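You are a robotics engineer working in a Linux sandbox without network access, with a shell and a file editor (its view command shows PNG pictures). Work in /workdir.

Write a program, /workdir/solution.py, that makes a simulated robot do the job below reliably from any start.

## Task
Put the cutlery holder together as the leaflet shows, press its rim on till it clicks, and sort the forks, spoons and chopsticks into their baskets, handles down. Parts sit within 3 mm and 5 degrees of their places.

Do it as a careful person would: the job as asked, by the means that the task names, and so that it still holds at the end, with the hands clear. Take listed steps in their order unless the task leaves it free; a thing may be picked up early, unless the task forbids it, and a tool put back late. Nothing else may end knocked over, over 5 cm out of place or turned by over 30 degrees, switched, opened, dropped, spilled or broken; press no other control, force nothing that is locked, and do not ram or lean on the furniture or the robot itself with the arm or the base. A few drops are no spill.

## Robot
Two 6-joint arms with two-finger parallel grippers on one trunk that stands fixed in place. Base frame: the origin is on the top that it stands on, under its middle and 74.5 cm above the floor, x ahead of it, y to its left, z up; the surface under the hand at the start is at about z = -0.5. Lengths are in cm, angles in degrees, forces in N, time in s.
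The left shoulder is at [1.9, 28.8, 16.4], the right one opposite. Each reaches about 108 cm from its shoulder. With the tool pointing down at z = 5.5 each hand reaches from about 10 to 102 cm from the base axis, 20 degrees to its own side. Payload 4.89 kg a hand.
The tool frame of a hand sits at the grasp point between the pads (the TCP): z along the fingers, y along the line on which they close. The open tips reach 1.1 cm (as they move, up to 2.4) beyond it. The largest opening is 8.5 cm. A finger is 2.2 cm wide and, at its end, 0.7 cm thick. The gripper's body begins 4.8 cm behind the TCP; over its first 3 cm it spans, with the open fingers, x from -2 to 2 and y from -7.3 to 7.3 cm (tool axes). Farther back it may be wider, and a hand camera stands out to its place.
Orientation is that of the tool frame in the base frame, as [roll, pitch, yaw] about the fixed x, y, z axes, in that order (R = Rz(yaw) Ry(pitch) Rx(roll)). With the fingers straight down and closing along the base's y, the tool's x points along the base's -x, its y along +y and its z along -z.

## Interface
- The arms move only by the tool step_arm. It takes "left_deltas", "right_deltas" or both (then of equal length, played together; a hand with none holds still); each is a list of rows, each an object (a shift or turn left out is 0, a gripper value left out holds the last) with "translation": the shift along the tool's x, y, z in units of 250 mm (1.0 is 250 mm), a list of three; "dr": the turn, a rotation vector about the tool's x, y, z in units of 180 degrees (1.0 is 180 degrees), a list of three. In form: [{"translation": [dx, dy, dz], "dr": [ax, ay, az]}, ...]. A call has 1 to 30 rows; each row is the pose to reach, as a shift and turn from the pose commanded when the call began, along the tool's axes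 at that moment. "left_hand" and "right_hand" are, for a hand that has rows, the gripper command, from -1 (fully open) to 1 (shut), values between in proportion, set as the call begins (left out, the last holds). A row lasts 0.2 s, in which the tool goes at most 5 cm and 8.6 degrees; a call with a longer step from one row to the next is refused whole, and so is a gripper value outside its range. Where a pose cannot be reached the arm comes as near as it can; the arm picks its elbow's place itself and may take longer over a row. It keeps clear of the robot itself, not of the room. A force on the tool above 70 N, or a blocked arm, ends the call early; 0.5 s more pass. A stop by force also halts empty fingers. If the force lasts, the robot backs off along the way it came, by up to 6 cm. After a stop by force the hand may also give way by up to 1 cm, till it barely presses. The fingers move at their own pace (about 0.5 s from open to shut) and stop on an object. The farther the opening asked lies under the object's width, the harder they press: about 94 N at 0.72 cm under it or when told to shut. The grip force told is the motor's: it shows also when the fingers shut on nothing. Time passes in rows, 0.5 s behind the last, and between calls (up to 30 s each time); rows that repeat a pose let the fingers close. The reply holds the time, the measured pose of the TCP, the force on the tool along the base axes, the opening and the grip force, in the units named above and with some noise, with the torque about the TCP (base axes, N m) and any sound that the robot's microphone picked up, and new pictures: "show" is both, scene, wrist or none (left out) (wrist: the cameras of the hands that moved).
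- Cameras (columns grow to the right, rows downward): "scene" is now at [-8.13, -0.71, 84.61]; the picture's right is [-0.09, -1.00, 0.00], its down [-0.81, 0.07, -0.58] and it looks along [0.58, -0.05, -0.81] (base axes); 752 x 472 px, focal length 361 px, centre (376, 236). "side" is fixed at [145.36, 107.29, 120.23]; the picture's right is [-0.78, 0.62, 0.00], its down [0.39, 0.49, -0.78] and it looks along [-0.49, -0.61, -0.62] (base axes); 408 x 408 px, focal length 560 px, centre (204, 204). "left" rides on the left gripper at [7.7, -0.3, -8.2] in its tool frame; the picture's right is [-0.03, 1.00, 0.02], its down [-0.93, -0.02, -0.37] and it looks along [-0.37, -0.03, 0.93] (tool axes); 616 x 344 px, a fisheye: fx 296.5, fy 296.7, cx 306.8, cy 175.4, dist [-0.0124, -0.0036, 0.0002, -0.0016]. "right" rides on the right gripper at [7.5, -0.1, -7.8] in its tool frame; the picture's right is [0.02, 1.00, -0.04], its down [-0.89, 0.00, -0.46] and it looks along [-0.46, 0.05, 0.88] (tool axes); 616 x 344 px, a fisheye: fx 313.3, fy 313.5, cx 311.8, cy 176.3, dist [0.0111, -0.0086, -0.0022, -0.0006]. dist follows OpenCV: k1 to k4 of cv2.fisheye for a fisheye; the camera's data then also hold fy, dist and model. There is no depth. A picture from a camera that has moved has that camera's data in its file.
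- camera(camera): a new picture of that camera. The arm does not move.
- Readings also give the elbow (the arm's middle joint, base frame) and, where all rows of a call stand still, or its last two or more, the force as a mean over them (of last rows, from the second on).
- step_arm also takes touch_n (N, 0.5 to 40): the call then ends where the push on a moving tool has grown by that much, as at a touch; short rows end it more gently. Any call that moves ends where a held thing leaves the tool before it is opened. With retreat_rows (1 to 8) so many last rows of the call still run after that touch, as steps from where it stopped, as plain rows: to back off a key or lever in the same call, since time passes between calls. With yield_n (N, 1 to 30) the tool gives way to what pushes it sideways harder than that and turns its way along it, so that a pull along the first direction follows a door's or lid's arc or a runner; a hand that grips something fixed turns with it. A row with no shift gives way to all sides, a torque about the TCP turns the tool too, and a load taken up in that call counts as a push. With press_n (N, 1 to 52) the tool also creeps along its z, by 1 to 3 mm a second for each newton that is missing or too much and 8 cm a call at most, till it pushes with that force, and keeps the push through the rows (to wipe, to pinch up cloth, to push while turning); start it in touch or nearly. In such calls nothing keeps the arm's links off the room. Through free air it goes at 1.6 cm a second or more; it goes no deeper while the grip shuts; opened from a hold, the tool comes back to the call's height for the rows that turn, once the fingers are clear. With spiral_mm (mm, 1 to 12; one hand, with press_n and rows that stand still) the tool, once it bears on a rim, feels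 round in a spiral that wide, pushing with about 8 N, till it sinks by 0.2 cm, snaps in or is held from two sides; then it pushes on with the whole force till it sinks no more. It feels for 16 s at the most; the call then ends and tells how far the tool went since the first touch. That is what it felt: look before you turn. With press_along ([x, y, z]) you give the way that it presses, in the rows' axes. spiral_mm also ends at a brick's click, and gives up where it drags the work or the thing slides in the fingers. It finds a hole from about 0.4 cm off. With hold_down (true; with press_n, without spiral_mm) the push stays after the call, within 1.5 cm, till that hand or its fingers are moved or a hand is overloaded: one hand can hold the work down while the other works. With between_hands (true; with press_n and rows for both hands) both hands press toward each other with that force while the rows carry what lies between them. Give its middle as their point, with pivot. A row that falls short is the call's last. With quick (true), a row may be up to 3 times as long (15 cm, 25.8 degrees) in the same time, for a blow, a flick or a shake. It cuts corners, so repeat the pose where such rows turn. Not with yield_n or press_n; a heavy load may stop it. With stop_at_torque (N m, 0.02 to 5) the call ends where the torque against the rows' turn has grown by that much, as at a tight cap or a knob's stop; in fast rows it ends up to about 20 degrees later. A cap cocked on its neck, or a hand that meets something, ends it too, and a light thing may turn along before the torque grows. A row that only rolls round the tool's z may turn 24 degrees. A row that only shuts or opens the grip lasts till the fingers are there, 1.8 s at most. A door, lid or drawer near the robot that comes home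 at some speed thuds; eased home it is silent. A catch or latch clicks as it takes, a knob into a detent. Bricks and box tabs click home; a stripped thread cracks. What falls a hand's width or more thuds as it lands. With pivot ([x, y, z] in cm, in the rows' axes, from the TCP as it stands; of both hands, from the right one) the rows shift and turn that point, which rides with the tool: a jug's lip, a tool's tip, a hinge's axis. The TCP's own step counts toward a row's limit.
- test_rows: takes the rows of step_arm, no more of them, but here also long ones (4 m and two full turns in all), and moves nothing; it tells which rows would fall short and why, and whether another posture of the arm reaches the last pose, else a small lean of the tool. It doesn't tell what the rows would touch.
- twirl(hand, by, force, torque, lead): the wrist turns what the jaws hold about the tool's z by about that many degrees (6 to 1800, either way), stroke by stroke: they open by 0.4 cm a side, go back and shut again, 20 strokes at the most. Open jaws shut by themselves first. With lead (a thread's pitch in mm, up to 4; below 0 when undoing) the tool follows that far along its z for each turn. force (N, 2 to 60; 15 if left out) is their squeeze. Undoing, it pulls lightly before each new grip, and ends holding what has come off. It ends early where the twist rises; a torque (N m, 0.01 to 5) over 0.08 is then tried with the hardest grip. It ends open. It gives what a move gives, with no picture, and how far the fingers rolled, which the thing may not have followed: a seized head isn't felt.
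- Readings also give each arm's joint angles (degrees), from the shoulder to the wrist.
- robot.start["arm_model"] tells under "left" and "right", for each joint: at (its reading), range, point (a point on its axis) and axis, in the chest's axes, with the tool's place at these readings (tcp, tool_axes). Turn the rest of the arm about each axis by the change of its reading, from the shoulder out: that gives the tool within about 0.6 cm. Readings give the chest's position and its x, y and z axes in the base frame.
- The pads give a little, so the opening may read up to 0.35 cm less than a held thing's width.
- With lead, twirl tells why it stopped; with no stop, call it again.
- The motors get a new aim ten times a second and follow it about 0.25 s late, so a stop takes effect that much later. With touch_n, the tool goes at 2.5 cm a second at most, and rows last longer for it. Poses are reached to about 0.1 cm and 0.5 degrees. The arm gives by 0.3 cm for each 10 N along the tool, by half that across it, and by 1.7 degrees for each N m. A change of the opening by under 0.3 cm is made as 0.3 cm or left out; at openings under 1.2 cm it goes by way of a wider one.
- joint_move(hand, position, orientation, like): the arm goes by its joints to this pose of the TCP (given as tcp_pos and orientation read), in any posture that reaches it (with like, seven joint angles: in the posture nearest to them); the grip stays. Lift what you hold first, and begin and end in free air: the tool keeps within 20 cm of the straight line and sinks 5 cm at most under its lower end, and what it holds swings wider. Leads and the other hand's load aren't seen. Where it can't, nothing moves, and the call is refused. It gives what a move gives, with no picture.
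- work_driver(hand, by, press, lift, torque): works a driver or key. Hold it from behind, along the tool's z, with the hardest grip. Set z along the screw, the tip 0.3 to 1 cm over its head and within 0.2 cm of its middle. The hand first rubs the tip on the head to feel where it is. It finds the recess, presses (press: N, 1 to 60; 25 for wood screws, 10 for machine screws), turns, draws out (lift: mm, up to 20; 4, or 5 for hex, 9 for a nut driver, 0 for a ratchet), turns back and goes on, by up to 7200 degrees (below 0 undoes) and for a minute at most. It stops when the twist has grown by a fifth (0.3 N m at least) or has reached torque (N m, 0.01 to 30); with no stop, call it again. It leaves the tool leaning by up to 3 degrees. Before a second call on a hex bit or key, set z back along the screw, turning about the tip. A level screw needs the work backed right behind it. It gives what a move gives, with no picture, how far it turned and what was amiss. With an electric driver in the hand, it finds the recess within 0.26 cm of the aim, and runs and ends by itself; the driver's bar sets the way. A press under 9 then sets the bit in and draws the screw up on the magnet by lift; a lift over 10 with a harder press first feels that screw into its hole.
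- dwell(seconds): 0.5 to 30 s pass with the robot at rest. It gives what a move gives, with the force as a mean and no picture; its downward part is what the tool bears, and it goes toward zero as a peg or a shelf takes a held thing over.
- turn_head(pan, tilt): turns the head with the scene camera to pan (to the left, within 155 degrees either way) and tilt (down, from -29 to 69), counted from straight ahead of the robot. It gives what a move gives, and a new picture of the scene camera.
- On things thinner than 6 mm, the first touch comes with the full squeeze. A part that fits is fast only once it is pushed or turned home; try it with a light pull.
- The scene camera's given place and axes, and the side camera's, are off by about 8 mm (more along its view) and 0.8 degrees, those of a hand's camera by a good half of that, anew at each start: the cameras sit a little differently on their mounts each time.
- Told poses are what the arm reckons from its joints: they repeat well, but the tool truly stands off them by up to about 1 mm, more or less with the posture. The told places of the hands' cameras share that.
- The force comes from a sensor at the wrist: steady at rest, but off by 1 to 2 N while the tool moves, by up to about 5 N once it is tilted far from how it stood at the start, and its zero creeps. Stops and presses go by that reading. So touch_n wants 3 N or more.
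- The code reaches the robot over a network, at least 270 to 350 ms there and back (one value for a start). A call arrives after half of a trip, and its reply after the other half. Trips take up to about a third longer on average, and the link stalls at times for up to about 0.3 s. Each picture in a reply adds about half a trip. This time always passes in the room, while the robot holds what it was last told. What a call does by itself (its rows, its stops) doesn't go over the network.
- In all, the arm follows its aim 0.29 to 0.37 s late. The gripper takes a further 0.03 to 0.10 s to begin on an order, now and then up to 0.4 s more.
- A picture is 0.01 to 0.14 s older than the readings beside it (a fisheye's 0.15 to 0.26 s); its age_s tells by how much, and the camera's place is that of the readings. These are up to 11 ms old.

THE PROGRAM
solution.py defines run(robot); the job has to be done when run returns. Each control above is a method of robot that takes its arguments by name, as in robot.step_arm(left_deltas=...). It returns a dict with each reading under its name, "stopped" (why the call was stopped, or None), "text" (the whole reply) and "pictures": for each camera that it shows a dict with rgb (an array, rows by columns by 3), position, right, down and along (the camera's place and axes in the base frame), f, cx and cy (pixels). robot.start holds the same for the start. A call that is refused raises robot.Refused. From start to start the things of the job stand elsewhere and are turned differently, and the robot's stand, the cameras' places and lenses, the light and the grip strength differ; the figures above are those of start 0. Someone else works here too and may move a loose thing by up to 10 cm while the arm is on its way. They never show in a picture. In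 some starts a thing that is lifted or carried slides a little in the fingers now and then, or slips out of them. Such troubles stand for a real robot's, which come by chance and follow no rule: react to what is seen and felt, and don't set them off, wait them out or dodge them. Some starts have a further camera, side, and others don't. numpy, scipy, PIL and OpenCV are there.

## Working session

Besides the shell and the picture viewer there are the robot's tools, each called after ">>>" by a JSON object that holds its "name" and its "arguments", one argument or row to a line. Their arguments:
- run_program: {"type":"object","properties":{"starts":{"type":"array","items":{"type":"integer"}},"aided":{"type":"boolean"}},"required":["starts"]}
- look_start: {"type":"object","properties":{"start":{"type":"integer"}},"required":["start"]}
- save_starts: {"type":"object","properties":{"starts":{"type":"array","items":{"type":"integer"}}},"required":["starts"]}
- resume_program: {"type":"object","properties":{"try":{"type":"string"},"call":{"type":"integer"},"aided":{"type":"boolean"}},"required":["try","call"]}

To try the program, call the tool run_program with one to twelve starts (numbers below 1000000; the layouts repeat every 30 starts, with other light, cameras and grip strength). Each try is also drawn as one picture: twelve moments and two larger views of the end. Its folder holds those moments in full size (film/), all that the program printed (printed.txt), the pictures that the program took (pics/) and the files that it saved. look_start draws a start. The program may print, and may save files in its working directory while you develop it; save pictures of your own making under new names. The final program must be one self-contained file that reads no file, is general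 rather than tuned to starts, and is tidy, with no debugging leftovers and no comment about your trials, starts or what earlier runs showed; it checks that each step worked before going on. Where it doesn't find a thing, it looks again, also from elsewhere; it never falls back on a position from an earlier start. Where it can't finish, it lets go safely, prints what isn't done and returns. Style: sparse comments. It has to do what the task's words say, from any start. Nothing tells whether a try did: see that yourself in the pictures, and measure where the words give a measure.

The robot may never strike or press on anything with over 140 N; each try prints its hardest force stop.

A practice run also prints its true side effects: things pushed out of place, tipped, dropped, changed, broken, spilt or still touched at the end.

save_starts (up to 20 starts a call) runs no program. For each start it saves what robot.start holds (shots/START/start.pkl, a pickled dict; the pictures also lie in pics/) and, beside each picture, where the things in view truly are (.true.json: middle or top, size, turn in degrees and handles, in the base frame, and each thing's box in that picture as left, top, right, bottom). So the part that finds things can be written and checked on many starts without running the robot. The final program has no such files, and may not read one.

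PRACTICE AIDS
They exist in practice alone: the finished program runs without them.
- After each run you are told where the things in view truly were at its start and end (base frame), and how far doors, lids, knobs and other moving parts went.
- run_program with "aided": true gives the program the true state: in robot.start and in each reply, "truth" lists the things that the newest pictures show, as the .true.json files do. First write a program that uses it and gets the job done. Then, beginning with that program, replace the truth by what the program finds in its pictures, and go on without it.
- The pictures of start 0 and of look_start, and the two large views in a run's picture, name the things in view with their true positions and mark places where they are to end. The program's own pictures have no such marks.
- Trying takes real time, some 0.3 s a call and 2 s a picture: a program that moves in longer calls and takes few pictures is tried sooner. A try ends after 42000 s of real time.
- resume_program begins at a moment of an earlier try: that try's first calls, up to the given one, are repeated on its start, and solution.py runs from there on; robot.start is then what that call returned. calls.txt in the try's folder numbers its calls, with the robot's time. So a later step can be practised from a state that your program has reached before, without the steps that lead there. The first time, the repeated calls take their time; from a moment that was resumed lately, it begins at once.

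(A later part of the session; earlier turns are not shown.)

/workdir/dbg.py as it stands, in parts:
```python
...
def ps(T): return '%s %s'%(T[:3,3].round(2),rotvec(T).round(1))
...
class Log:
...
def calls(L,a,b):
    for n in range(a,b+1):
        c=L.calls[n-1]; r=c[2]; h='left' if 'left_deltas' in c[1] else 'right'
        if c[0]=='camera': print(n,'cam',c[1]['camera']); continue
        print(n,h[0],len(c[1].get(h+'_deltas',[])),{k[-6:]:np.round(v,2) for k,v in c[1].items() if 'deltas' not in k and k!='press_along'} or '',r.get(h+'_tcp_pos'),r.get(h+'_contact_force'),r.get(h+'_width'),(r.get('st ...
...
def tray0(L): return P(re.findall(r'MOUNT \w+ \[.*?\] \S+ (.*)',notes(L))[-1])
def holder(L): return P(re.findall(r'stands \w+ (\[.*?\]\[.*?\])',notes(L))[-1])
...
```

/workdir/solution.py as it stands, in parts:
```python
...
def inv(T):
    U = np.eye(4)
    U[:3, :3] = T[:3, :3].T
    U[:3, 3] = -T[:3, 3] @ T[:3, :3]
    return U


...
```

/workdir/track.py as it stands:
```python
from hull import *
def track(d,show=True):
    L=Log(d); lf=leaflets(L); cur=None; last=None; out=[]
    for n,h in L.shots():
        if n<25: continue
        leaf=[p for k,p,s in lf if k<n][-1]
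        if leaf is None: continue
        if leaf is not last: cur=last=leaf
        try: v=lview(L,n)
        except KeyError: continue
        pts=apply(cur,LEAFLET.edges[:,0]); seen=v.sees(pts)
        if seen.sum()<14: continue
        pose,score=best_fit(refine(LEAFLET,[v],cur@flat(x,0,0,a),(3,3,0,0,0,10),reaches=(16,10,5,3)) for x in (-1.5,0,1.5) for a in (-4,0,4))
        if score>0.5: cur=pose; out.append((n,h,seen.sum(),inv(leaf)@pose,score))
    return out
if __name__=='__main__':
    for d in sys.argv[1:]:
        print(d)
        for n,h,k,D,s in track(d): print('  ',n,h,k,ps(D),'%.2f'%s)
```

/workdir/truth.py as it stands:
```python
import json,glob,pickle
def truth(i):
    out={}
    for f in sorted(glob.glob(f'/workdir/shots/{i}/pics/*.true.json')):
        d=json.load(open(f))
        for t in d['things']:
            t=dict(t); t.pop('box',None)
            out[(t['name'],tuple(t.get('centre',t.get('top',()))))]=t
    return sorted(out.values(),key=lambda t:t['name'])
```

>>> {"name": "run_program", "arguments": {
  "starts": [213,214,215,217,218,219,220,221,222,223,224,225]
}}

```text
start 213: the program ran to its end; ended at 1793 s after 750 calls; force stops 0; side effects: none; picture: runs/034_start213/film.png
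truly, at the start (base frame, cm): steel sleeve middle [60.2, 18.5, 4.9], turned -85.0 degrees; green chopstick basket middle [46.8, 57.3, 5.9], turned 105.0 degrees; red chopstick middle [49.4, -15.5, 1.7], turned 92.0 degrees; red chopstick middle [46.0, -16.7, 1.7], turned -82.0 degrees; red chopstick middle [42.7, 46.5, 1.7], turned 105.0 degrees; red chopstick middle [38.4, 45.6, 1.7], turned 103.0 degrees; blue spoon basket middle [39.4, -13.7, 5.9], turned 126.0 degrees; cream spoon middle [60.5, -18.0, 1.2], turned -5.0 degrees; cream spoon middle [61.5, -7.8, 1.2], turned 168.0 degrees; cream spoon middle [54.1, 33.4, 1.2], turned 1.0 degrees; cream spoon middle [52.1, 47.3, 1.2], turned -6.0 degrees; red fork basket middle [36.9, -35.3, 5.4], turned -61.0 degrees; cream fork middle [64.8, -23.1, 1.2], turned -13.0 degrees; cream fork middle [62.5, -12.7, 1.2], turned -3.0 degrees; cream fork middle [55.1, 42.4, 1.2], turned 5.0 degrees; cream fork middle [55.7, 58.6, 1.0], turned 81.0 degrees
truly, at the end (base frame, cm): steel sleeve middle [46.8, 15.3, 5.5], turned -83.0 degrees; green chopstick basket middle [47.7, 7.8, 6.5], turned 97.0 degrees; red chopstick middle [48.9, 9.7, 12.3], turned -167.0 degrees; red chopstick middle [49.3, 6.2, 12.3], turned -167.0 degrees; red chopstick middle [45.9, 9.4, 12.3], turned -167.0 degrees; red chopstick middle [46.3, 5.9, 12.3], turned -167.0 degrees; blue spoon basket middle [46.8, 15.4, 6.5], turned 97.0 degrees; cream spoon middle [48.4, 17.0, 9.6], turned -59.0 degrees; cream spoon middle [47.6, 13.8, 9.5], turned -173.0 degrees; cream spoon middle [44.4, 16.5, 9.5], turned -152.0 degrees; cream spoon middle [44.9, 12.9, 9.6], turned -157.0 degrees; red fork basket middle [45.9, 23.1, 6.5], turned -83.0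 degrees; cream fork middle [46.7, 21.1, 9.9], turned -167.0 degrees; cream fork middle [47.4, 24.9, 10.0], turned -132.0 degrees; cream fork middle [43.5, 24.1, 9.9], turned -151.0 degrees; cream fork middle [43.9, 20.5, 9.9], turned -151.0 degrees
retry: the fingers missed the spoon
The holder is assembled and the cutlery is sorted.
real 2158 s, cpu 98 s

start 214: the program ran to its end; ended at 1668 s after 711 calls; force stops 0; side effects: none; picture: runs/034_start214/film.png
truly, at the start (base frame, cm): steel sleeve middle [57.9, -6.5, 4.2], turned 78.0 degrees; green chopstick basket middle [37.3, 24.6, 5.2], turned -101.0 degrees; red chopstick middle [41.3, -36.4, 1.0], turned 81.0 degrees; red chopstick middle [38.3, -36.1, 1.0], turned -104.0 degrees; red chopstick middle [47.1, 26.1, 1.0], turned 92.0 degrees; red chopstick middle [43.0, 26.9, 1.0], turned 91.0 degrees; blue spoon basket middle [27.7, -45.0, 5.2], turned 147.0 degrees; cream spoon middle [53.5, -39.4, 0.5], turned -7.0 degrees; cream spoon middle [54.5, -28.0, 0.5], turned -6.0 degrees; cream spoon middle [58.8, 10.4, 0.5], turned -21.0 degrees; cream spoon middle [58.0, 23.4, 0.5], turned -8.0 degrees; red fork basket middle [31.6, -30.9, 5.2], turned -2.0 degrees; cream fork middle [54.0, -45.5, 0.6], turned -10.0 degrees; cream fork middle [55.0, -34.4, 0.6], turned -9.0 degrees; cream fork middle [57.2, 18.1, 0.6], turned -6.0 degrees; cream fork middle [62.5, 32.8, 0.6], turned -158.0 degrees
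truly, at the end (base frame, cm): steel sleeve middle [45.0, -5.2, 4.8], turned 85.0 degrees; green chopstick basket middle [44.3, -13.0, 5.8], turned -95.0 degrees; red chopstick middle [45.6, -14.9, 11.6], turned -135.0 degrees; red chopstick middle [45.8, -11.3, 11.6], turned -135.0 degrees; red chopstick middle [42.7, -14.7, 11.6], turned -135.0 degrees; red chopstick middle [43.0, -11.1, 11.6], turned -135.0 degrees; blue spoon basket middle [45.1, -5.1, 5.8], turned 85.0 degrees; cream spoon middle [46.9, -4.0, 8.9], turned -67.0 degrees; cream spoon middle [45.5, -7.2, 8.8], turned -175.0 degrees; cream spoon middle [44.0, -3.7, 8.9], turned -81.0 degrees; cream spoon middle [42.6, -7.2, 8.8], turned -163.0 degrees; red fork basket middle [45.7, 2.6, 5.8], turned 85.0 degrees; cream fork middle [46.1, 0.8, 9.2], turned 174.0 degrees; cream fork middle [43.7, 5.1, 9.2], turned 150.0 degrees; cream fork middle [46.4, 4.2, 9.2], turned 174.0 degrees; cream fork middle [43.9, 0.4, 9.3], turned -123.0 degrees
The holder is assembled and the cutlery is sorted.
real 1999 s, cpu 73 s

start 215: the program ran to its end; ended at 1948 s after 772 calls; force stops 0; side effects: none; picture: runs/034_start215/film.png
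truly, at the start (base frame, cm): steel sleeve middle [63.4, 6.9, 4.3], turned -101.0 degrees; green chopstick basket middle [34.8, 28.2, 5.3], turned -71.0 degrees; red chopstick middle [49.3, -27.8, 1.2], turned -92.0 degrees; red chopstick middle [45.3, -27.6, 1.2], turned 89.0 degrees; red chopstick middle [44.4, 34.9, 1.2], turned 86.0 degrees; red chopstick middle [40.9, 35.1, 1.2], turned -86.0 degrees; blue spoon basket middle [37.9, -20.2, 5.3], turned -100.0 degrees; cream spoon middle [62.0, -31.4, 0.7], turned 8.0 degrees; cream spoon middle [61.6, -18.9, 0.7], turned 10.0 degrees; cream spoon middle [58.1, 22.8, 0.7], turned -2.0 degrees; cream spoon middle [56.1, 33.2, 0.7], turned 0.0 degrees; red fork basket middle [35.3, -45.1, 4.9], turned -38.0 degrees; cream fork middle [60.6, -35.1, 0.7], turned -174.0 degrees; cream fork middle [59.9, -24.1, 0.7], turned 5.0 degrees; cream fork middle [55.3, 27.2, 0.7], turned -3.0 degrees; cream fork middle [53.5, 41.6, 0.7], turned 38.0 degrees
truly, at the end (base frame, cm): steel sleeve middle [47.5, 3.6, 4.9], turned -86.0 degrees; green chopstick basket middle [48.0, -4.1, 5.9], turned -85.0 degrees; red chopstick middle [49.7, -5.8, 11.7], turned -174.0 degrees; red chopstick middle [49.2, -2.0, 11.7], turned -174.0 degrees; red chopstick middle [46.3, -2.4, 11.7], turned -174.0 degrees; red chopstick middle [46.6, -5.9, 11.7], turned -174.0 degrees; blue spoon basket middle [47.5, 3.7, 5.9], turned -86.0 degrees; cream spoon middle [47.9, 5.9, 9.0], turned 176.0 degrees; cream spoon middle [48.2, 2.1, 9.0], turned 174.0 degrees; cream spoon middle [45.0, 5.4, 9.0], turned 179.0 degrees; cream spoon middle [45.4, 1.3, 9.0], turned -154.0 degrees; red fork basket middle [46.8, 11.4, 5.9], turned -86.0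 degrees; cream fork middle [47.4, 13.0, 9.4], turned -174.0 degrees; cream fork middle [47.6, 10.1, 9.3], turned 159.0 degrees; cream fork middle [44.7, 9.2, 9.3], turned -166.0 degrees; cream fork middle [44.5, 12.5, 9.4], turned -139.0 degrees
retry: the chopstick slipped out of the fingers
retry: the spoon slid in the fingers
retry: the spoon slipped out of the fingers
The holder is assembled and the cutlery is sorted.
real 2284 s, cpu 115 s

start 217: the program ran to its end; ended at 1780 s after 745 calls; force stops 0; side effects: none; picture: runs/034_start217/film.png
truly, at the start (base frame, cm): steel sleeve middle [61.4, 4.4, 4.8], turned -97.0 degrees; green chopstick basket middle [34.4, -15.8, 5.8], turned -105.0 degrees; red chopstick middle [44.3, -22.9, 1.7], turned -94.0 degrees; red chopstick middle [40.5, -22.0, 1.7], turned -86.0 degrees; red chopstick middle [48.5, 40.0, 1.7], turned -80.0 degrees; red chopstick middle [44.4, 40.4, 1.4], turned -75.0 degrees; blue spoon basket middle [38.6, 44.2, 5.8], turned -75.0 degrees; cream spoon middle [55.2, -28.4, 1.2], turned 12.0 degrees; cream spoon middle [54.7, -15.3, 1.2], turned -24.0 degrees; cream spoon middle [61.7, 26.3, 1.2], turned -20.0 degrees; cream spoon middle [59.0, 40.9, 1.2], turned -157.0 degrees; red fork basket middle [47.7, -40.5, 5.0], turned 178.0 degrees; cream fork middle [54.2, -32.7, 1.2], turned 3.0 degrees; cream fork middle [57.4, -21.5, 1.2], turned 169.0 degrees; cream fork middle [59.8, 34.0, 1.2], turned -6.0 degrees; cream fork middle [59.2, 47.4, 1.2], turned -153.0 degrees
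truly, at the end (base frame, cm): steel sleeve middle [47.0, 8.7, 5.4], turned -94.0 degrees; green chopstick basket middle [46.5, 1.0, 6.4], turned -93.0 degrees; red chopstick middle [45.0, -0.7, 12.2], turned 178.0 degrees; red chopstick middle [45.2, 3.0, 12.2], turned 178.0 degrees; red chopstick middle [48.1, 2.7, 12.2], turned 178.0 degrees; red chopstick middle [47.8, -0.9, 12.2], turned 178.0 degrees; blue spoon basket middle [46.9, 8.7, 6.4], turned -93.0 degrees; cream spoon middle [44.7, 10.8, 9.5], turned 167.0 degrees; cream spoon middle [44.5, 6.5, 9.5], turned -161.0 degrees; cream spoon middle [47.5, 6.9, 9.5], turned 175.0 degrees; cream spoon middle [47.6, 10.5, 9.5], turned 180.0 degrees; red fork basket middle [47.4, 16.5, 6.4], turned -94.0 degrees; cream fork middle [47.9, 14.8, 9.9], turned 174.0 degrees; cream fork middle [48.1, 18.1, 9.9], turned 176.0 degrees; cream fork middle [45.2, 18.0, 9.9], turned -167.0 degrees; cream fork middle [45.1, 14.5, 9.9], turned -159.0 degrees
retry: the chopstick slipped out of the fingers
retry: the spoon is not where it was
The holder is assembled and the cutlery is sorted.
real 2098 s, cpu 99 s

start 218: the program ran to its end; ended at 1580 s after 669 calls; force stops 0; side effects: none; picture: runs/034_start218/film.png
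truly, at the start (base frame, cm): steel sleeve middle [62.2, 3.3, 4.3], turned -101.0 degrees; green chopstick basket middle [31.1, -17.6, 5.3], turned -39.0 degrees; red chopstick middle [42.6, -25.2, 1.2], turned 74.0 degrees; red chopstick middle [39.2, -24.0, 1.2], turned 71.0 degrees; red chopstick middle [49.4, 38.0, 1.2], turned -108.0 degrees; red chopstick middle [46.2, 38.0, 1.2], turned -108.0 degrees; blue spoon basket middle [40.1, 44.1, 5.3], turned -6.0 degrees; cream spoon middle [54.5, -29.6, 0.7], turned -6.0 degrees; cream spoon middle [54.0, -18.7, 0.7], turned -3.0 degrees; cream spoon middle [61.0, 22.2, 0.7], turned -34.0 degrees; cream spoon middle [62.7, 35.7, 0.7], turned 164.0 degrees; red fork basket middle [30.3, -29.9, 5.3], turned 38.0 degrees; cream fork middle [56.5, -35.9, 0.7], turned -27.0 degrees; cream fork middle [55.2, -25.0, 0.7], turned 178.0 degrees; cream fork middle [58.8, 29.9, 0.7], turned -2.0 degrees; cream fork middle [58.7, 44.5, 0.7], turned 35.0 degrees
truly, at the end (base frame, cm): steel sleeve middle [47.0, 6.4, 4.9], turned -97.0 degrees; green chopstick basket middle [46.0, -1.3, 5.9], turned -97.0 degrees; red chopstick middle [44.4, -2.9, 11.7], turned 169.0 degrees; red chopstick middle [44.7, 0.7, 11.7], turned 169.0 degrees; red chopstick middle [47.6, 0.3, 11.7], turned 169.0 degrees; red chopstick middle [47.2, -3.2, 11.7], turned 169.0 degrees; blue spoon basket middle [47.1, 6.4, 5.9], turned 83.0 degrees; cream spoon middle [45.0, 4.0, 9.0], turned -123.0 degrees; cream spoon middle [45.0, 8.4, 9.0], turned 178.0 degrees; cream spoon middle [48.6, 4.2, 9.1], turned -53.0 degrees; cream spoon middle [47.9, 7.9, 9.0], turned -176.0 degrees; red fork basket middle [47.9, 14.1, 5.9], turned 83.0 degrees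; cream fork middle [48.7, 16.0, 9.4], turned 172.0 degrees; cream fork middle [48.3, 12.3, 9.4], turned 174.0 degrees; cream fork middle [45.9, 16.1, 9.4], turned 173.0 degrees; cream fork middle [45.4, 12.1, 9.4], turned -166.0 degrees
The holder is assembled and the cutlery is sorted.
real 1939 s, cpu 74 s

start 219: the program ran to its end; ended at 1682 s after 691 calls; force stops 0; side effects: none; picture: runs/034_start219/film.png
truly, at the start (base frame, cm): steel sleeve middle [57.8, -4.4, 4.2], turned -82.0 degrees; green chopstick basket middle [31.8, -32.6, 5.2], turned -76.0 degrees; red chopstick middle [40.5, -37.8, 1.1], turned 89.0 degrees; red chopstick middle [36.6, -37.9, 1.1], turned -103.0 degrees; red chopstick middle [42.3, 24.9, 1.1], turned 96.0 degrees; red chopstick middle [38.2, 25.2, 1.1], turned -88.0 degrees; blue spoon basket middle [32.2, 27.9, 5.2], turned 111.0 degrees; cream spoon middle [50.3, -42.4, 0.6], turned -173.0 degrees; cream spoon middle [52.9, -29.7, 0.6], turned 10.0 degrees; cream spoon middle [53.2, 11.5, 0.6], turned -176.0 degrees; cream spoon middle [52.4, 24.5, 0.6], turned 4.0 degrees; red fork basket middle [24.1, -49.0, 4.9], turned 108.0 degrees; cream fork middle [50.2, -47.8, 0.6], turned -163.0 degrees; cream fork middle [52.1, -35.8, 0.6], turned -12.0 degrees; cream fork middle [53.5, 16.8, 0.6], turned -3.0 degrees; cream fork middle [51.7, 29.3, 0.6], turned -178.0 degrees
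truly, at the end (base frame, cm): steel sleeve middle [42.2, -6.5, 4.8], turned -91.0 degrees; green chopstick basket middle [42.1, -14.2, 5.8], turned -91.0 degrees; red chopstick middle [40.6, -16.1, 11.6], turned -1.0 degrees; red chopstick middle [43.4, -16.0, 11.6], turned -160.0 degrees; red chopstick middle [43.5, -12.4, 11.6], turned -1.0 degrees; red chopstick middle [40.6, -12.5, 11.6], turned 179.0 degrees; blue spoon basket middle [42.1, -6.5, 5.8], turned 89.0 degrees; cream spoon middle [39.8, -8.7, 8.9], turned -159.0 degrees; cream spoon middle [39.9, -4.8, 8.9], turned -177.0 degrees; cream spoon middle [42.7, -8.3, 8.9], turned 179.0 degrees; cream spoon middle [42.8, -4.7, 8.9], turned 179.0 degrees; red fork basket middle [42.3, 1.1, 5.8], turned 89.0 degrees; cream fork middle [42.8, -0.2, 9.3], turned 157.0 degrees; cream fork middle [40.0, 3.1, 9.3], turned 179.0 degrees; cream fork middle [42.9, 3.1, 9.3], turned 173.0 degrees; cream fork middle [39.9, -0.8, 9.3], turned -172.0 degrees
The holder is assembled and the cutlery is sorted.
real 2066 s, cpu 87 s

start 220: the program ran to its end; ended at 1701 s after 713 calls; force stops 0; side effects: none; picture: runs/034_start220/film.png
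truly, at the start (base frame, cm): steel sleeve middle [61.0, 0.8, 4.9], turned 94.0 degrees; green chopstick basket middle [47.3, -44.7, 5.4], turned -130.0 degrees; red chopstick middle [44.8, -26.8, 1.7], turned -93.0 degrees; red chopstick middle [42.0, -26.7, 1.7], turned 84.0 degrees; red chopstick middle [44.2, 36.6, 1.7], turned -72.0 degrees; red chopstick middle [40.2, 36.3, 1.7], turned 100.0 degrees; blue spoon basket middle [35.8, -22.6, 5.9], turned 95.0 degrees; cream spoon middle [56.7, -30.5, 1.2], turned 167.0 degrees; cream spoon middle [56.9, -17.6, 1.2], turned -15.0 degrees; cream spoon middle [57.6, 23.2, 1.2], turned -163.0 degrees; cream spoon middle [56.6, 35.4, 1.2], turned 11.0 degrees; red fork basket middle [35.6, 30.9, 5.9], turned -98.0 degrees; cream fork middle [55.5, -35.2, 1.2], turned -4.0 degrees; cream fork middle [58.6, -23.1, 1.2], turned -4.0 degrees; cream fork middle [57.6, 28.5, 1.2], turned 7.0 degrees; cream fork middle [56.0, 39.5, 1.2], turned -173.0 degrees
truly, at the end (base frame, cm): steel sleeve middle [45.6, 4.7, 5.5], turned 91.0 degrees; green chopstick basket middle [45.7, -3.0, 6.5], turned -89.0 degrees; red chopstick middle [44.2, -1.2, 12.3], turned -179.0 degrees; red chopstick middle [47.1, -4.7, 12.3], turned -179.0 degrees; red chopstick middle [44.2, -4.8, 12.3], turned -179.0 degrees; red chopstick middle [47.1, -1.1, 12.3], turned -179.0 degrees; blue spoon basket middle [45.7, 4.7, 6.5], turned 91.0 degrees; cream spoon middle [43.4, 2.4, 9.5], turned -157.0 degrees; cream spoon middle [43.3, 6.0, 9.5], turned -157.0 degrees; cream spoon middle [46.3, 3.1, 9.5], turned -179.0 degrees; cream spoon middle [46.2, 6.6, 9.5], turned 171.0 degrees; red fork basket middle [45.4, 12.5, 6.5], turned -89.0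 degrees; cream fork middle [46.0, 14.7, 9.9], turned 171.0 degrees; cream fork middle [46.0, 10.2, 9.9], turned -160.0 degrees; cream fork middle [43.1, 14.1, 9.9], turned -170.0 degrees; cream fork middle [43.1, 10.1, 9.9], turned -157.0 degrees
retry: the sleeve is not where it was
The holder is assembled and the cutlery is sorted.
real 2103 s, cpu 104 s

start 221: the program ran to its end; ended at 1964 s after 770 calls; force stops 0; side effects: none; picture: runs/034_start221/film.png
truly, at the start (base frame, cm): steel sleeve middle [63.2, 7.5, 4.5], turned -86.0 degrees; green chopstick basket middle [33.6, -32.6, 5.5], turned -4.0 degrees; red chopstick middle [46.6, -25.3, 1.4], turned -95.0 degrees; red chopstick middle [43.1, -25.2, 1.4], turned -100.0 degrees; red chopstick middle [46.2, 37.1, 1.4], turned -87.0 degrees; red chopstick middle [43.3, 37.2, 1.4], turned 94.0 degrees; blue spoon basket middle [35.8, -17.7, 5.5], turned -92.0 degrees; cream spoon middle [59.4, -30.3, 0.9], turned 7.0 degrees; cream spoon middle [57.0, -17.0, 0.9], turned 5.0 degrees; cream spoon middle [60.6, 23.9, 0.9], turned -14.0 degrees; cream spoon middle [59.3, 37.1, 0.9], turned -1.0 degrees; red fork basket middle [36.2, 33.1, 5.5], turned 179.0 degrees; cream fork middle [58.0, -37.0, 0.9], turned -11.0 degrees; cream fork middle [60.0, -24.0, 0.9], turned 12.0 degrees; cream fork middle [58.4, 31.6, 0.9], turned -6.0 degrees; cream fork middle [61.9, 46.5, 0.9], turned 162.0 degrees
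truly, at the end (base frame, cm): steel sleeve middle [47.4, 5.7, 5.1], turned -90.0 degrees; green chopstick basket middle [47.4, -2.0, 6.1], turned 90.0 degrees; red chopstick middle [46.1, -3.9, 11.9], turned 180.0 degrees; red chopstick middle [46.0, -0.2, 11.9], turned 180.0 degrees; red chopstick middle [49.0, -0.3, 11.9], turned -172.0 degrees; red chopstick middle [48.9, -3.8, 11.9], turned 148.0 degrees; blue spoon basket middle [47.4, 5.6, 6.1], turned -90.0 degrees; cream spoon middle [48.0, 4.3, 9.2], turned 159.0 degrees; cream spoon middle [49.1, 7.0, 9.2], turned -66.0 degrees; cream spoon middle [45.1, 7.6, 9.2], turned 180.0 degrees; cream spoon middle [45.1, 3.7, 9.2], turned -169.0 degrees; red fork basket middle [47.5, 13.4, 6.1], turned 90.0 degrees; cream fork middle [48.1, 11.7, 9.5], turned 180.0 degrees; cream fork middle [48.1, 15.0, 9.6], turned -174.0 degrees; cream fork middle [45.2, 15.3, 9.5], turned 180.0 degrees; cream fork middle [45.2, 11.2, 9.5], turned -158.0 degrees
retry: the sleeve slipped out of the fingers
retry: the spoon is not where it was
retry: the spoon slid in the fingers
retry: the spoon slid in the fingers
The holder is assembled and the cutlery is sorted.
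real 2290 s, cpu 129 s

start 222: the program ran to its end; ended at 1723 s after 709 calls; force stops 0; side effects: none; picture: runs/034_start222/film.png
truly, at the start (base frame, cm): steel sleeve middle [65.3, 11.6, 4.1], turned -83.0 degrees; green chopstick basket middle [36.8, 36.1, 5.1], turned -171.0 degrees; red chopstick middle [54.2, -22.2, 0.7], turned -104.0 degrees; red chopstick middle [49.8, -22.1, 0.9], turned 87.0 degrees; red chopstick middle [46.9, 41.0, 0.9], turned 105.0 degrees; red chopstick middle [43.5, 39.9, 0.9], turned 105.0 degrees; blue spoon basket middle [43.4, -20.0, 5.1], turned 32.0 degrees; cream spoon middle [64.8, -24.5, 0.4], turned -148.0 degrees; cream spoon middle [65.4, -12.9, 0.4], turned -154.0 degrees; cream spoon middle [59.7, 27.4, 0.4], turned 9.0 degrees; cream spoon middle [57.8, 40.3, 0.4], turned 176.0 degrees; red fork basket middle [46.3, -40.5, 4.3], turned -11.0 degrees; cream fork middle [64.5, -30.8, 0.5], turned 17.0 degrees; cream fork middle [63.8, -19.6, 0.5], turned -145.0 degrees; cream fork middle [60.8, 35.2, 0.5], turned -160.0 degrees; cream fork middle [57.2, 51.8, 0.5], turned 57.0 degrees
truly, at the end (base frame, cm): steel sleeve middle [51.1, 9.3, 4.7], turned -83.0 degrees; green chopstick basket middle [52.0, 1.6, 5.7], turned 97.0 degrees; red chopstick middle [50.7, -0.3, 11.5], turned 7.0 degrees; red chopstick middle [50.3, 3.2, 11.5], turned 7.0 degrees; red chopstick middle [53.5, 0.0, 11.5], turned -173.0 degrees; red chopstick middle [53.1, 3.6, 11.5], turned 7.0 degrees; blue spoon basket middle [51.1, 9.3, 5.7], turned 97.0 degrees; cream spoon middle [52.0, 7.1, 8.7], turned -159.0 degrees; cream spoon middle [51.6, 10.7, 8.7], turned -156.0 degrees; cream spoon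 middle [48.6, 11.2, 8.7], turned 175.0 degrees; cream spoon middle [49.1, 6.8, 8.7], turned -152.0 degrees; red fork basket middle [50.2, 17.0, 5.7], turned 97.0 degrees; cream fork middle [50.6, 19.0, 9.1], turned -174.0 degrees; cream fork middle [52.1, 15.3, 9.2], turned -173.0 degrees; cream fork middle [48.5, 14.4, 9.2], turned -133.0 degrees; cream fork middle [47.8, 18.0, 9.1], turned -156.0 degrees
The holder is assembled and the cutlery is sorted.
real 2080 s, cpu 110 s

start 223: the program ran to its end; ended at 1811 s after 728 calls; force stops 0; side effects: none; picture: runs/034_start223/film.png
truly, at the start (base frame, cm): steel sleeve middle [69.8, 10.5, 4.5], turned -92.0 degrees; green chopstick basket middle [41.1, -36.3, 5.2], turned -73.0 degrees; red chopstick middle [53.0, -20.3, 1.4], turned -81.0 degrees; red chopstick middle [48.2, -19.9, 1.4], turned -84.0 degrees; red chopstick middle [54.5, 42.8, 1.4], turned 94.0 degrees; red chopstick middle [50.7, 42.9, 1.4], turned 94.0 degrees; blue spoon basket middle [44.5, 37.7, 5.5], turned -120.0 degrees; cream spoon middle [64.2, -25.0, 0.9], turned 1.0 degrees; cream spoon middle [62.0, -12.1, 0.9], turned 168.0 degrees; cream spoon middle [63.9, 30.9, 0.9], turned -179.0 degrees; cream spoon middle [65.7, 42.6, 0.9], turned 5.0 degrees; red fork basket middle [54.3, -38.4, 5.1], turned -50.0 degrees; cream fork middle [64.5, -30.6, 0.9], turned -160.0 degrees; cream fork middle [63.7, -19.6, 0.9], turned 0.0 degrees; cream fork middle [64.9, 35.7, 0.9], turned -11.0 degrees; cream fork middle [62.8, 55.3, 0.7], turned -47.0 degrees
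truly, at the end (base frame, cm): steel sleeve middle [54.2, 11.0, 5.1], turned -92.0 degrees; green chopstick basket middle [53.9, 3.4, 6.1], turned -92.0 degrees; red chopstick middle [52.9, 5.2, 11.9], turned -2.0 degrees; red chopstick middle [52.4, 1.7, 11.9], turned 173.0 degrees; red chopstick middle [55.5, 1.5, 11.9], turned -1.0 degrees; red chopstick middle [55.1, 5.2, 11.9], turned 176.0 degrees; blue spoon basket middle [54.2, 11.0, 6.1], turned -92.0 degrees; cream spoon middle [54.8, 9.1, 9.2], turned 177.0 degrees; cream spoon middle [54.9, 12.9, 9.2], turned 178.0 degrees; cream spoon middle [51.9, 8.8, 9.2], turned -160.0 degrees; cream spoon middle [52.0, 12.6, 9.2], turned -174.0 degrees; red fork basket middle [54.3, 18.8, 6.1], turned 88.0 degrees; cream fork middle [55.3, 17.7, 9.6], turned 117.0 degrees; cream fork middle [52.5, 19.9, 9.6], turned -118.0 degrees; cream fork middle [52.0, 17.5, 9.6], turned 167.0 degrees; cream fork middle [55.0, 20.1, 9.6], turned -165.0 degrees
The holder is assembled and the cutlery is sorted.
real 2158 s, cpu 80 s

start 224: the program ran to its end; ended at 1647 s after 690 calls; force stops 0; side effects: none; picture: runs/034_start224/film.png
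truly, at the start (base frame, cm): steel sleeve middle [60.6, 7.8, 4.5], turned -83.0 degrees; green chopstick basket middle [35.7, -16.1, 5.5], turned -96.0 degrees; red chopstick middle [44.9, -20.9, 1.4], turned -98.0 degrees; red chopstick middle [40.6, -21.5, 1.4], turned 86.0 degrees; red chopstick middle [44.4, 42.2, 1.4], turned 82.0 degrees; red chopstick middle [40.4, 41.2, 1.4], turned 83.0 degrees; blue spoon basket middle [32.3, 39.6, 5.5], turned 28.0 degrees; cream spoon middle [56.1, -25.4, 0.9], turned 7.0 degrees; cream spoon middle [57.4, -11.8, 0.9], turned 164.0 degrees; cream spoon middle [54.1, 29.7, 0.9], turned -5.0 degrees; cream spoon middle [55.9, 42.1, 0.9], turned -1.0 degrees; red fork basket middle [28.5, -35.8, 5.1], turned -73.0 degrees; cream fork middle [54.2, -31.2, 0.9], turned 5.0 degrees; cream fork middle [55.7, -20.2, 0.9], turned 6.0 degrees; cream fork middle [54.4, 34.5, 0.9], turned -171.0 degrees; cream fork middle [57.2, 52.0, 0.8], turned -47.0 degrees
truly, at the end (base frame, cm): steel sleeve middle [45.3, 10.3, 5.1], turned -89.0 degrees; green chopstick basket middle [45.3, 2.6, 6.1], turned -89.0 degrees; red chopstick middle [43.8, 0.7, 11.9], turned 170.0 degrees; red chopstick middle [43.7, 4.4, 11.9], turned 170.0 degrees; red chopstick middle [46.7, 4.5, 11.9], turned 170.0 degrees; red chopstick middle [46.4, 0.8, 11.9], turned -178.0 degrees; blue spoon basket middle [45.2, 10.3, 6.1], turned 91.0 degrees; cream spoon middle [42.9, 12.2, 9.2], turned -179.0 degrees; cream spoon middle [42.9, 8.0, 9.2], turned -158.0 degrees; cream spoon middle [45.8, 8.5, 9.2], turned 176.0 degrees; cream spoon middle [45.8, 12.2, 9.2], turned 171.0 degrees; red fork basket middle [45.1, 18.0, 6.1], turned -89.0 degrees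; cream fork middle [45.8, 16.3, 9.6], turned -179.0 degrees; cream fork middle [45.7, 19.9, 9.5], turned -179.0 degrees; cream fork middle [42.9, 15.6, 9.5], turned -155.0 degrees; cream fork middle [42.9, 19.7, 9.6], turned -179.0 degrees
The holder is assembled and the cutlery is sorted.
real 1992 s, cpu 74 s

start 225: the program ran to its end; ended at 1898 s after 787 calls; force stops 0; side effects: none; picture: runs/034_start225/film.png
truly, at the start (base frame, cm): steel sleeve middle [58.8, 4.4, 4.7], turned -77.0 degrees; green chopstick basket middle [31.8, 28.3, 5.7], turned -81.0 degrees; red chopstick middle [42.8, -27.3, 1.6], turned -78.0 degrees; red chopstick middle [38.5, -27.3, 1.6], turned 95.0 degrees; red chopstick middle [40.5, 36.0, 1.6], turned 97.0 degrees; red chopstick middle [37.1, 35.1, 1.6], turned 101.0 degrees; blue spoon basket middle [33.2, -33.0, 5.7], turned -173.0 degrees; cream spoon middle [53.6, -30.3, 1.1], turned 5.0 degrees; cream spoon middle [55.3, -19.0, 1.1], turned 172.0 degrees; cream spoon middle [51.3, 21.6, 1.1], turned -161.0 degrees; cream spoon middle [54.4, 33.2, 1.1], turned -180.0 degrees; red fork basket middle [32.3, -43.9, 5.4], turned -39.0 degrees; cream fork middle [55.0, -35.4, 1.1], turned -4.0 degrees; cream fork middle [52.7, -24.3, 1.1], turned -12.0 degrees; cream fork middle [54.4, 28.3, 1.1], turned 6.0 degrees; cream fork middle [50.4, 38.4, 1.1], turned -10.0 degrees
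truly, at the end (base frame, cm): steel sleeve middle [42.7, 4.3, 5.3], turned -88.0 degrees; green chopstick basket middle [43.0, -3.3, 6.3], turned -88.0 degrees; red chopstick middle [41.8, -1.5, 12.1], turned 2.0 degrees; red chopstick middle [41.6, -5.2, 12.1], turned 149.0 degrees; red chopstick middle [44.3, -1.4, 12.1], turned 149.0 degrees; red chopstick middle [44.4, -4.9, 12.1], turned 149.0 degrees; blue spoon basket middle [42.7, 4.3, 6.3], turned -88.0 degrees; cream spoon middle [40.4, 6.1, 9.4], turned -178.0 degrees; cream spoon middle [40.5, 2.0, 9.4], turned -157.0 degrees; cream spoon middle [43.4, 2.8, 9.4], turned 173.0 degrees; cream spoon middle [43.3, 6.3, 9.4], turned 170.0 degrees; red fork basket middle [42.4, 12.1, 6.3], turned -88.0 degrees; cream fork middle [43.0, 13.9, 9.8], turned -178.0 degrees; cream fork middle [43.1, 10.3, 9.7], turned -178.0 degrees; cream fork middle [40.0, 13.8, 9.7], turned -174.0 degrees; cream fork middle [40.3, 9.7, 9.8], turned -159.0 degrees
retry: the rim slipped out of the fingers
retry: the spoon slid in the fingers
The holder is assembled and the cutlery is sorted.
real 2203 s, cpu 110 s
```

View /workdir/start0/pics/000_scene.png

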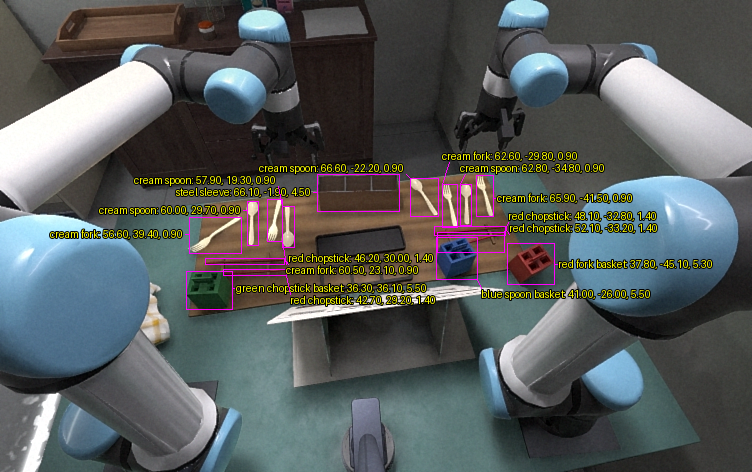

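```bash
cd /workdir && grep -c leant runs/034*/notes.txt | tr '\n' ' '; echo; for r in runs/034_*; do echo -n "$(basename $r): "; ./py track.py $(basename $r) 2>&1 | tail -1; done; grep -h " in \[" runs/03[34]_*/notes.txt | awk '{print}' | sort -R | head -12
```

```text
runs/034_start213/notes.txt:0 runs/034_start214/notes.txt:0 runs/034_start215/notes.txt:0 runs/034_start217/notes.txt:0 runs/034_start218/notes.txt:0 runs/034_start219/notes.txt:0 runs/034_start220/notes.txt:0 runs/034_start221/notes.txt:0 runs/034_start222/notes.txt:0 runs/034_start223/notes.txt:0 runs/034_start224/notes.txt:0 runs/034_start225/notes.txt:0 
034_start213:    749 left 58 [-0.01  0.02  0.  ] [0.  0.  0.1] 0.64
034_start214:    710 left 58 [0.01 0.01 0.  ] [0.  0.  0.1] 0.61
034_start215:    771 left 29 [0.01 0.01 0.  ] [ 0.   0.  -0.1] 0.83
034_start217:    710 left 27 [-0.1  -0.08  0.  ] [ 0.  0. -0.] 0.86
034_start218:    668 left 54 [ 0.01 -0.    0.  ] [ 0.   0.  -0.1] 0.68
034_start219:    690 left 55 [0.02 0.02 0.  ] [0. 0. 0.] 0.57
034_start220:    712 left 58 [0.03 0.02 0.  ] [0.  0.  0.1] 0.57
034_start221:    769 left 26 [ 0.12 -0.06  0.  ] [0.  0.  0.9] 0.78
034_start222:    708 left 52 [0.   0.03 0.  ] [0.  0.  0.1] 0.60
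034_start223:    727 left 19 [-0.02  0.1   0.  ] [0.  0.  0.3] 0.91
034_start224:    689 left 55 [-0.05  0.03  0.  ] [0.  0.  0.2] 0.56
034_start225:    786 left 51 [-0.04  0.03  0.  ] [0.  0.  0.2] 0.60
#252 in [-0.01  0.03  0.01] [-1.3  2.3 -2.3] 0.53
#621 in [ 0.02 -0.   -0.05] [-0.5  0.7 -1.1] 0.88
#330 in [0.   0.06 0.03] [ 2.1 -0.1  0.9] 0.56
#341 in [-0.05  0.02 -0.05] [-1.7  1.9 -0.5] 0.56
#432 in [-0.03  0.03  0.07] [-0.6 -0.7  2.2] 0.96
#597 in [ 0.    0.08 -0.01] [-1.9  0.5  1.2] 0.97
#223 in [ 0.03 -0.02 -0.02] [1.2 0.9 3.3] 0.5
#459 in [-0.02 -0.03 -0.07] [ 2.  -1.6  0.1] 0.95
#481 in [-0.03 -0.03  0.02] [ 0.1  1.1 -0.8] 0.96
#703 in [ 0.07 -0.06  0.03] [-0.6 -1.4 -1.6] 0.86
#303 in [-0.02  0.03  0.05] [ 4.  -2.4  0.9] 0.53
#634 in [ 0.01 -0.   -0.08] [ 0.6 -0.8  2. ] 0.87
```

```bash
cd /workdir && wc -l src/*.py solution.py | tail -3 && ls runs | tail -3 && cp -r src /tmp/src_034
grep -h -E " rim (\[|[0-9])" runs/034_start21[3-5]/notes.txt | cut -c1-160
cat > /tmp/a.py <<'E'
from dbg import *
for d in sorted(glob.glob('runs/03[34]_*')):
    L=Log(d); heard=[(n+1,c[2]['heard']) for n,c in enumerate(L.calls) if isinstance(c[2],dict) and c[2].get('heard')]
    hard=[l for l in L.calls[-1][2]['text'].split('\n') if l.startswith('hardest')]
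    t0,h=tray0(L),holder(L)
    print(d[5:],[(n,str(s)[:22]) for n,s in heard],hard,'holder moved',ps(inv(t0)@h))
E
./py /tmp/a.py | cut -c1-260
```

```text
   541 src/60_job.py
  2072 solution.py
  4075 total
034_start223
034_start224
034_start225
#191 load rim [ 0.02 -0.04 -0.14][ 0.1 -0.3 -0. ] 0.86 1 0
#202 sits rim 0.80
#206 rim [-0.01  0.04 -0.15][-0.2  0.2  0.2] [0.3 0.  1.2]
#209 rim 45 [ 0.08 -0.04 -0.  ][ 0.3 -0.1  0.1] [-9.7  4.7 44.5]
#215 rim [ 0.04  0.03 -0.05][-0.   0.  -0.3] [ 0.1 -0.4  1.3]
#216 rim 25 [ 0.06 -0.02 -0.03][-0.2  0.  -0. ] [-6.2  1.7 23.4]
#171 load rim [-0.02 -0.   -0.1 ][-0.3 -0.1 -0. ] 0.86 1 0
#182 sits rim 0.74
#186 rim [ 0.05 -0.03 -0.02][-0.3  0.4 -0. ] [-0.4 -0.2  1.3]
#187 rim 25 [ 0.03 -0.07  0.01][-0.2  0.3 -0.1] [-6.4 -3.4 25.3]
#193 rim [-0.02 -0.01 -0.01][ 0.2 -0.1 -0. ] [-0.4 -0.2  1. ]
#194 rim 25 [-0.04 -0.05  0.02][ 0.3 -0.1 -0. ] [-6.1 -4.5 26.2]
#174 load rim [ 0.01 -0.01 -0.11][ 0.3 -0.3 -0. ] 0.86 1 0
#185 sits rim 0.79
#189 rim [-0.03 -0.01 -0.11][ 0.  -0.1  0.1] [ 0.1 -0.3  1.4]
#191 rim 35 [ 0.01 -0.05  0.03][0.2 0.2 0.1] [-5.3  2.8 35. ]
#197 rim [-0.02 -0.05 -0.01][-0.1  0.1  0.1] [-0.2 -0.2  1.9]
#198 rim 25 [-0.02 -0.06  0.01][0.2 0.2 0.1] [-3.   2.7 25.1]
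033_start199 [(192, 'snap')] [] holder moved [ 0.14 -0.14  0.  ] [0.  0.  0.2]
033_start204 [(245, 'snap')] [] holder moved [-0.02 -0.01  0.  ] [ 0.   0.  -0.5]
033_start205 [(188, 'snap')] [] holder moved [0.02 0.01 0.  ] [ 0.   0.  -0.1]
033_start207 [(187, 'snap')] [] holder moved [ 0.01 -0.03  0.  ] [0.  0.  0.1]
033_start208 [(210, 'snap'), (523, 'thud')] [] holder moved [ 0.02 -0.03  0.  ] [ 0.   0.  -0.2]
033_start209 [(208, 'snap')] [] holder moved [0.05 0.21 0.  ] [ 0.   0.  -0.3]
033_start210 [(187, 'snap')] [] holder moved [0.11 0.07 0.  ] [ 0.   0.  -0.1]
033_start211 [(202, 'snap')] [] holder moved [0.04 0.06 0.  ] [ 0.   0.  -0.7]
033_start212 [(209, 'snap')] [] holder moved [-0.36  0.21  0.  ] [ 0.   0.  -3.6]
033_start216 [(176, 'snap')] [] holder moved [0.04 0.   0.  ] [ 0.   0.  -0.1]
033_start2239 [(178, 'snap')] [] holder moved [0.01 0.03 0.  ] [0.  0.  0.2]
033_start228 [(186, 'snap')] [] holder moved [0.08 0.17 0.  ] [0.  0.  0.1]
034_start213 [(209, 'snap')] [] holder moved [ 0.01 -0.03  0.  ] [0. 0. 0.]
034_start214 [(175, 'snap')] [] holder moved [0.17 0.01 0.  ] [0. 0. 0.]
034_start215 [(191, 'snap')] [] holder moved [-0.02 -0.01  0.  ] [0. 0. 1.]
034_start217 [(188, 'snap')] [] holder moved [-0.08  0.01  0.  ] [0.  0.  0.4]
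034_start218 [(189, 'snap')] [] holder moved [ 0.07 -0.01  0.  ] [ 0.   0.  -0.4]
034_start219 [(210, 'snap')] [] holder moved [-0.09 -0.11  0.  ] [0.  0.  0.6]
034_start220 [(207, 'snap')] [] holder moved [0.07 0.07 0.  ] [ 0.   0.  -0.1]
034_start221 [(214, 'snap')] [] holder moved [-0.02 -0.09  0.  ] [0.  0.  0.1]
034_start222 [(187, 'snap')] [] holder moved [ 0.04 -0.08  0.  ] [ 0.   0.  -0.3]
034_start223 [(175, 'snap')] [] holder moved [-0.08  0.06  0.  ] [0.  0.  0.1]
034_start224 [(187, 'snap')] [] holder moved [-0.01 -0.04  0.  ] [0.  0.  0.6]
034_start225 [(222, 'snap')] [] holder moved [0.26 0.16 0.  ] [0.  0.  0.8]
```

```bash
cd /workdir && grep -E "stands|RETRY" runs/033_start212/notes.txt | cut -c1-120; grep -E "holder|glance" runs/033_start212/notes.txt | awk 'NR<=14' | cut -c1-120
```

```text
#250 stands chopstick [45.84 -2.9   0.4 ][0.  0.  4.1] [-1.45 -9.52]
#281 stands chopstick [45.84 -2.9   0.4 ][0.  0.  4.1] [-1.45 -5.92]
#312 stands chopstick [45.84 -2.9   0.4 ][0.  0.  4.1] [ 1.45 -9.52]
#361 stands chopstick [45.84 -2.9   0.4 ][0.  0.  4.1] [ 1.45 -5.92]
#392 stands spoon [45.84 -2.9   0.4 ][0.  0.  4.1] [-1.45 -1.8 ]
#423 stands spoon [45.84 -2.9   0.4 ][0.  0.  4.1] [-1.45  1.8 ]
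#471 stands spoon [45.84 -2.9   0.4 ][0.  0.  4.1] [ 1.45 -1.8 ]
#522 stands spoon [45.84 -2.9   0.4 ][0.  0.  4.1] [1.45 1.8 ]
#553 stands fork [45.76 -2.84  0.4 ][0. 0. 3.] [-1.45  5.92]
#583 stands fork [45.76 -2.84  0.4 ][0. 0. 3.] [-1.45  9.52]
#615 stands fork [45.76 -2.84  0.4 ][0. 0. 3.] [1.45 5.92]
#664 stands fork [45.76 -2.84  0.4 ][0. 0. 3.] [1.45 9.52]
#87 holder [-0.28  0.17  0.  ][ 0.   0.  -2.5] 0.82
#128 holder [ 0.02 -0.05  0.  ][ 0.   0.  -0.2] 0.80
#153 holder [-0.03  0.    0.  ][0. 0. 0.] 0.75
#178 holder [0.   0.04 0.  ][0.  0.  0.1] 0.76
#202 holder [-0.03 -0.02  0.  ][0.  0.  0.2] 0.68
#202 holder [-0.   -0.02  0.  ][0.  0.  0.1] 0.78
#239 glance [0.11 0.04 0.  ][0.  0.  0.3] 0.80
#250 holder [0.07 0.04 0.  ][0.  0.  0.3] 0.76
#270 glance [ 0.1 -0.   0. ][0.  0.  0.2] 0.81
#281 holder [ 0.16 -0.02  0.  ][ 0.  0. -0.] 0.78
#300 glance [ 0.09 -0.01  0.  ][0.  0.  0.2] 0.80
#312 holder [ 0.14 -0.04  0.  ][ 0.   0.  -0.1] 0.86
#350 glance [ 0.13 -0.    0.  ][ 0.  0. -0.] 0.80
#361 holder [ 0.11 -0.04  0.  ][ 0.   0.  -0.1] 0.81
```

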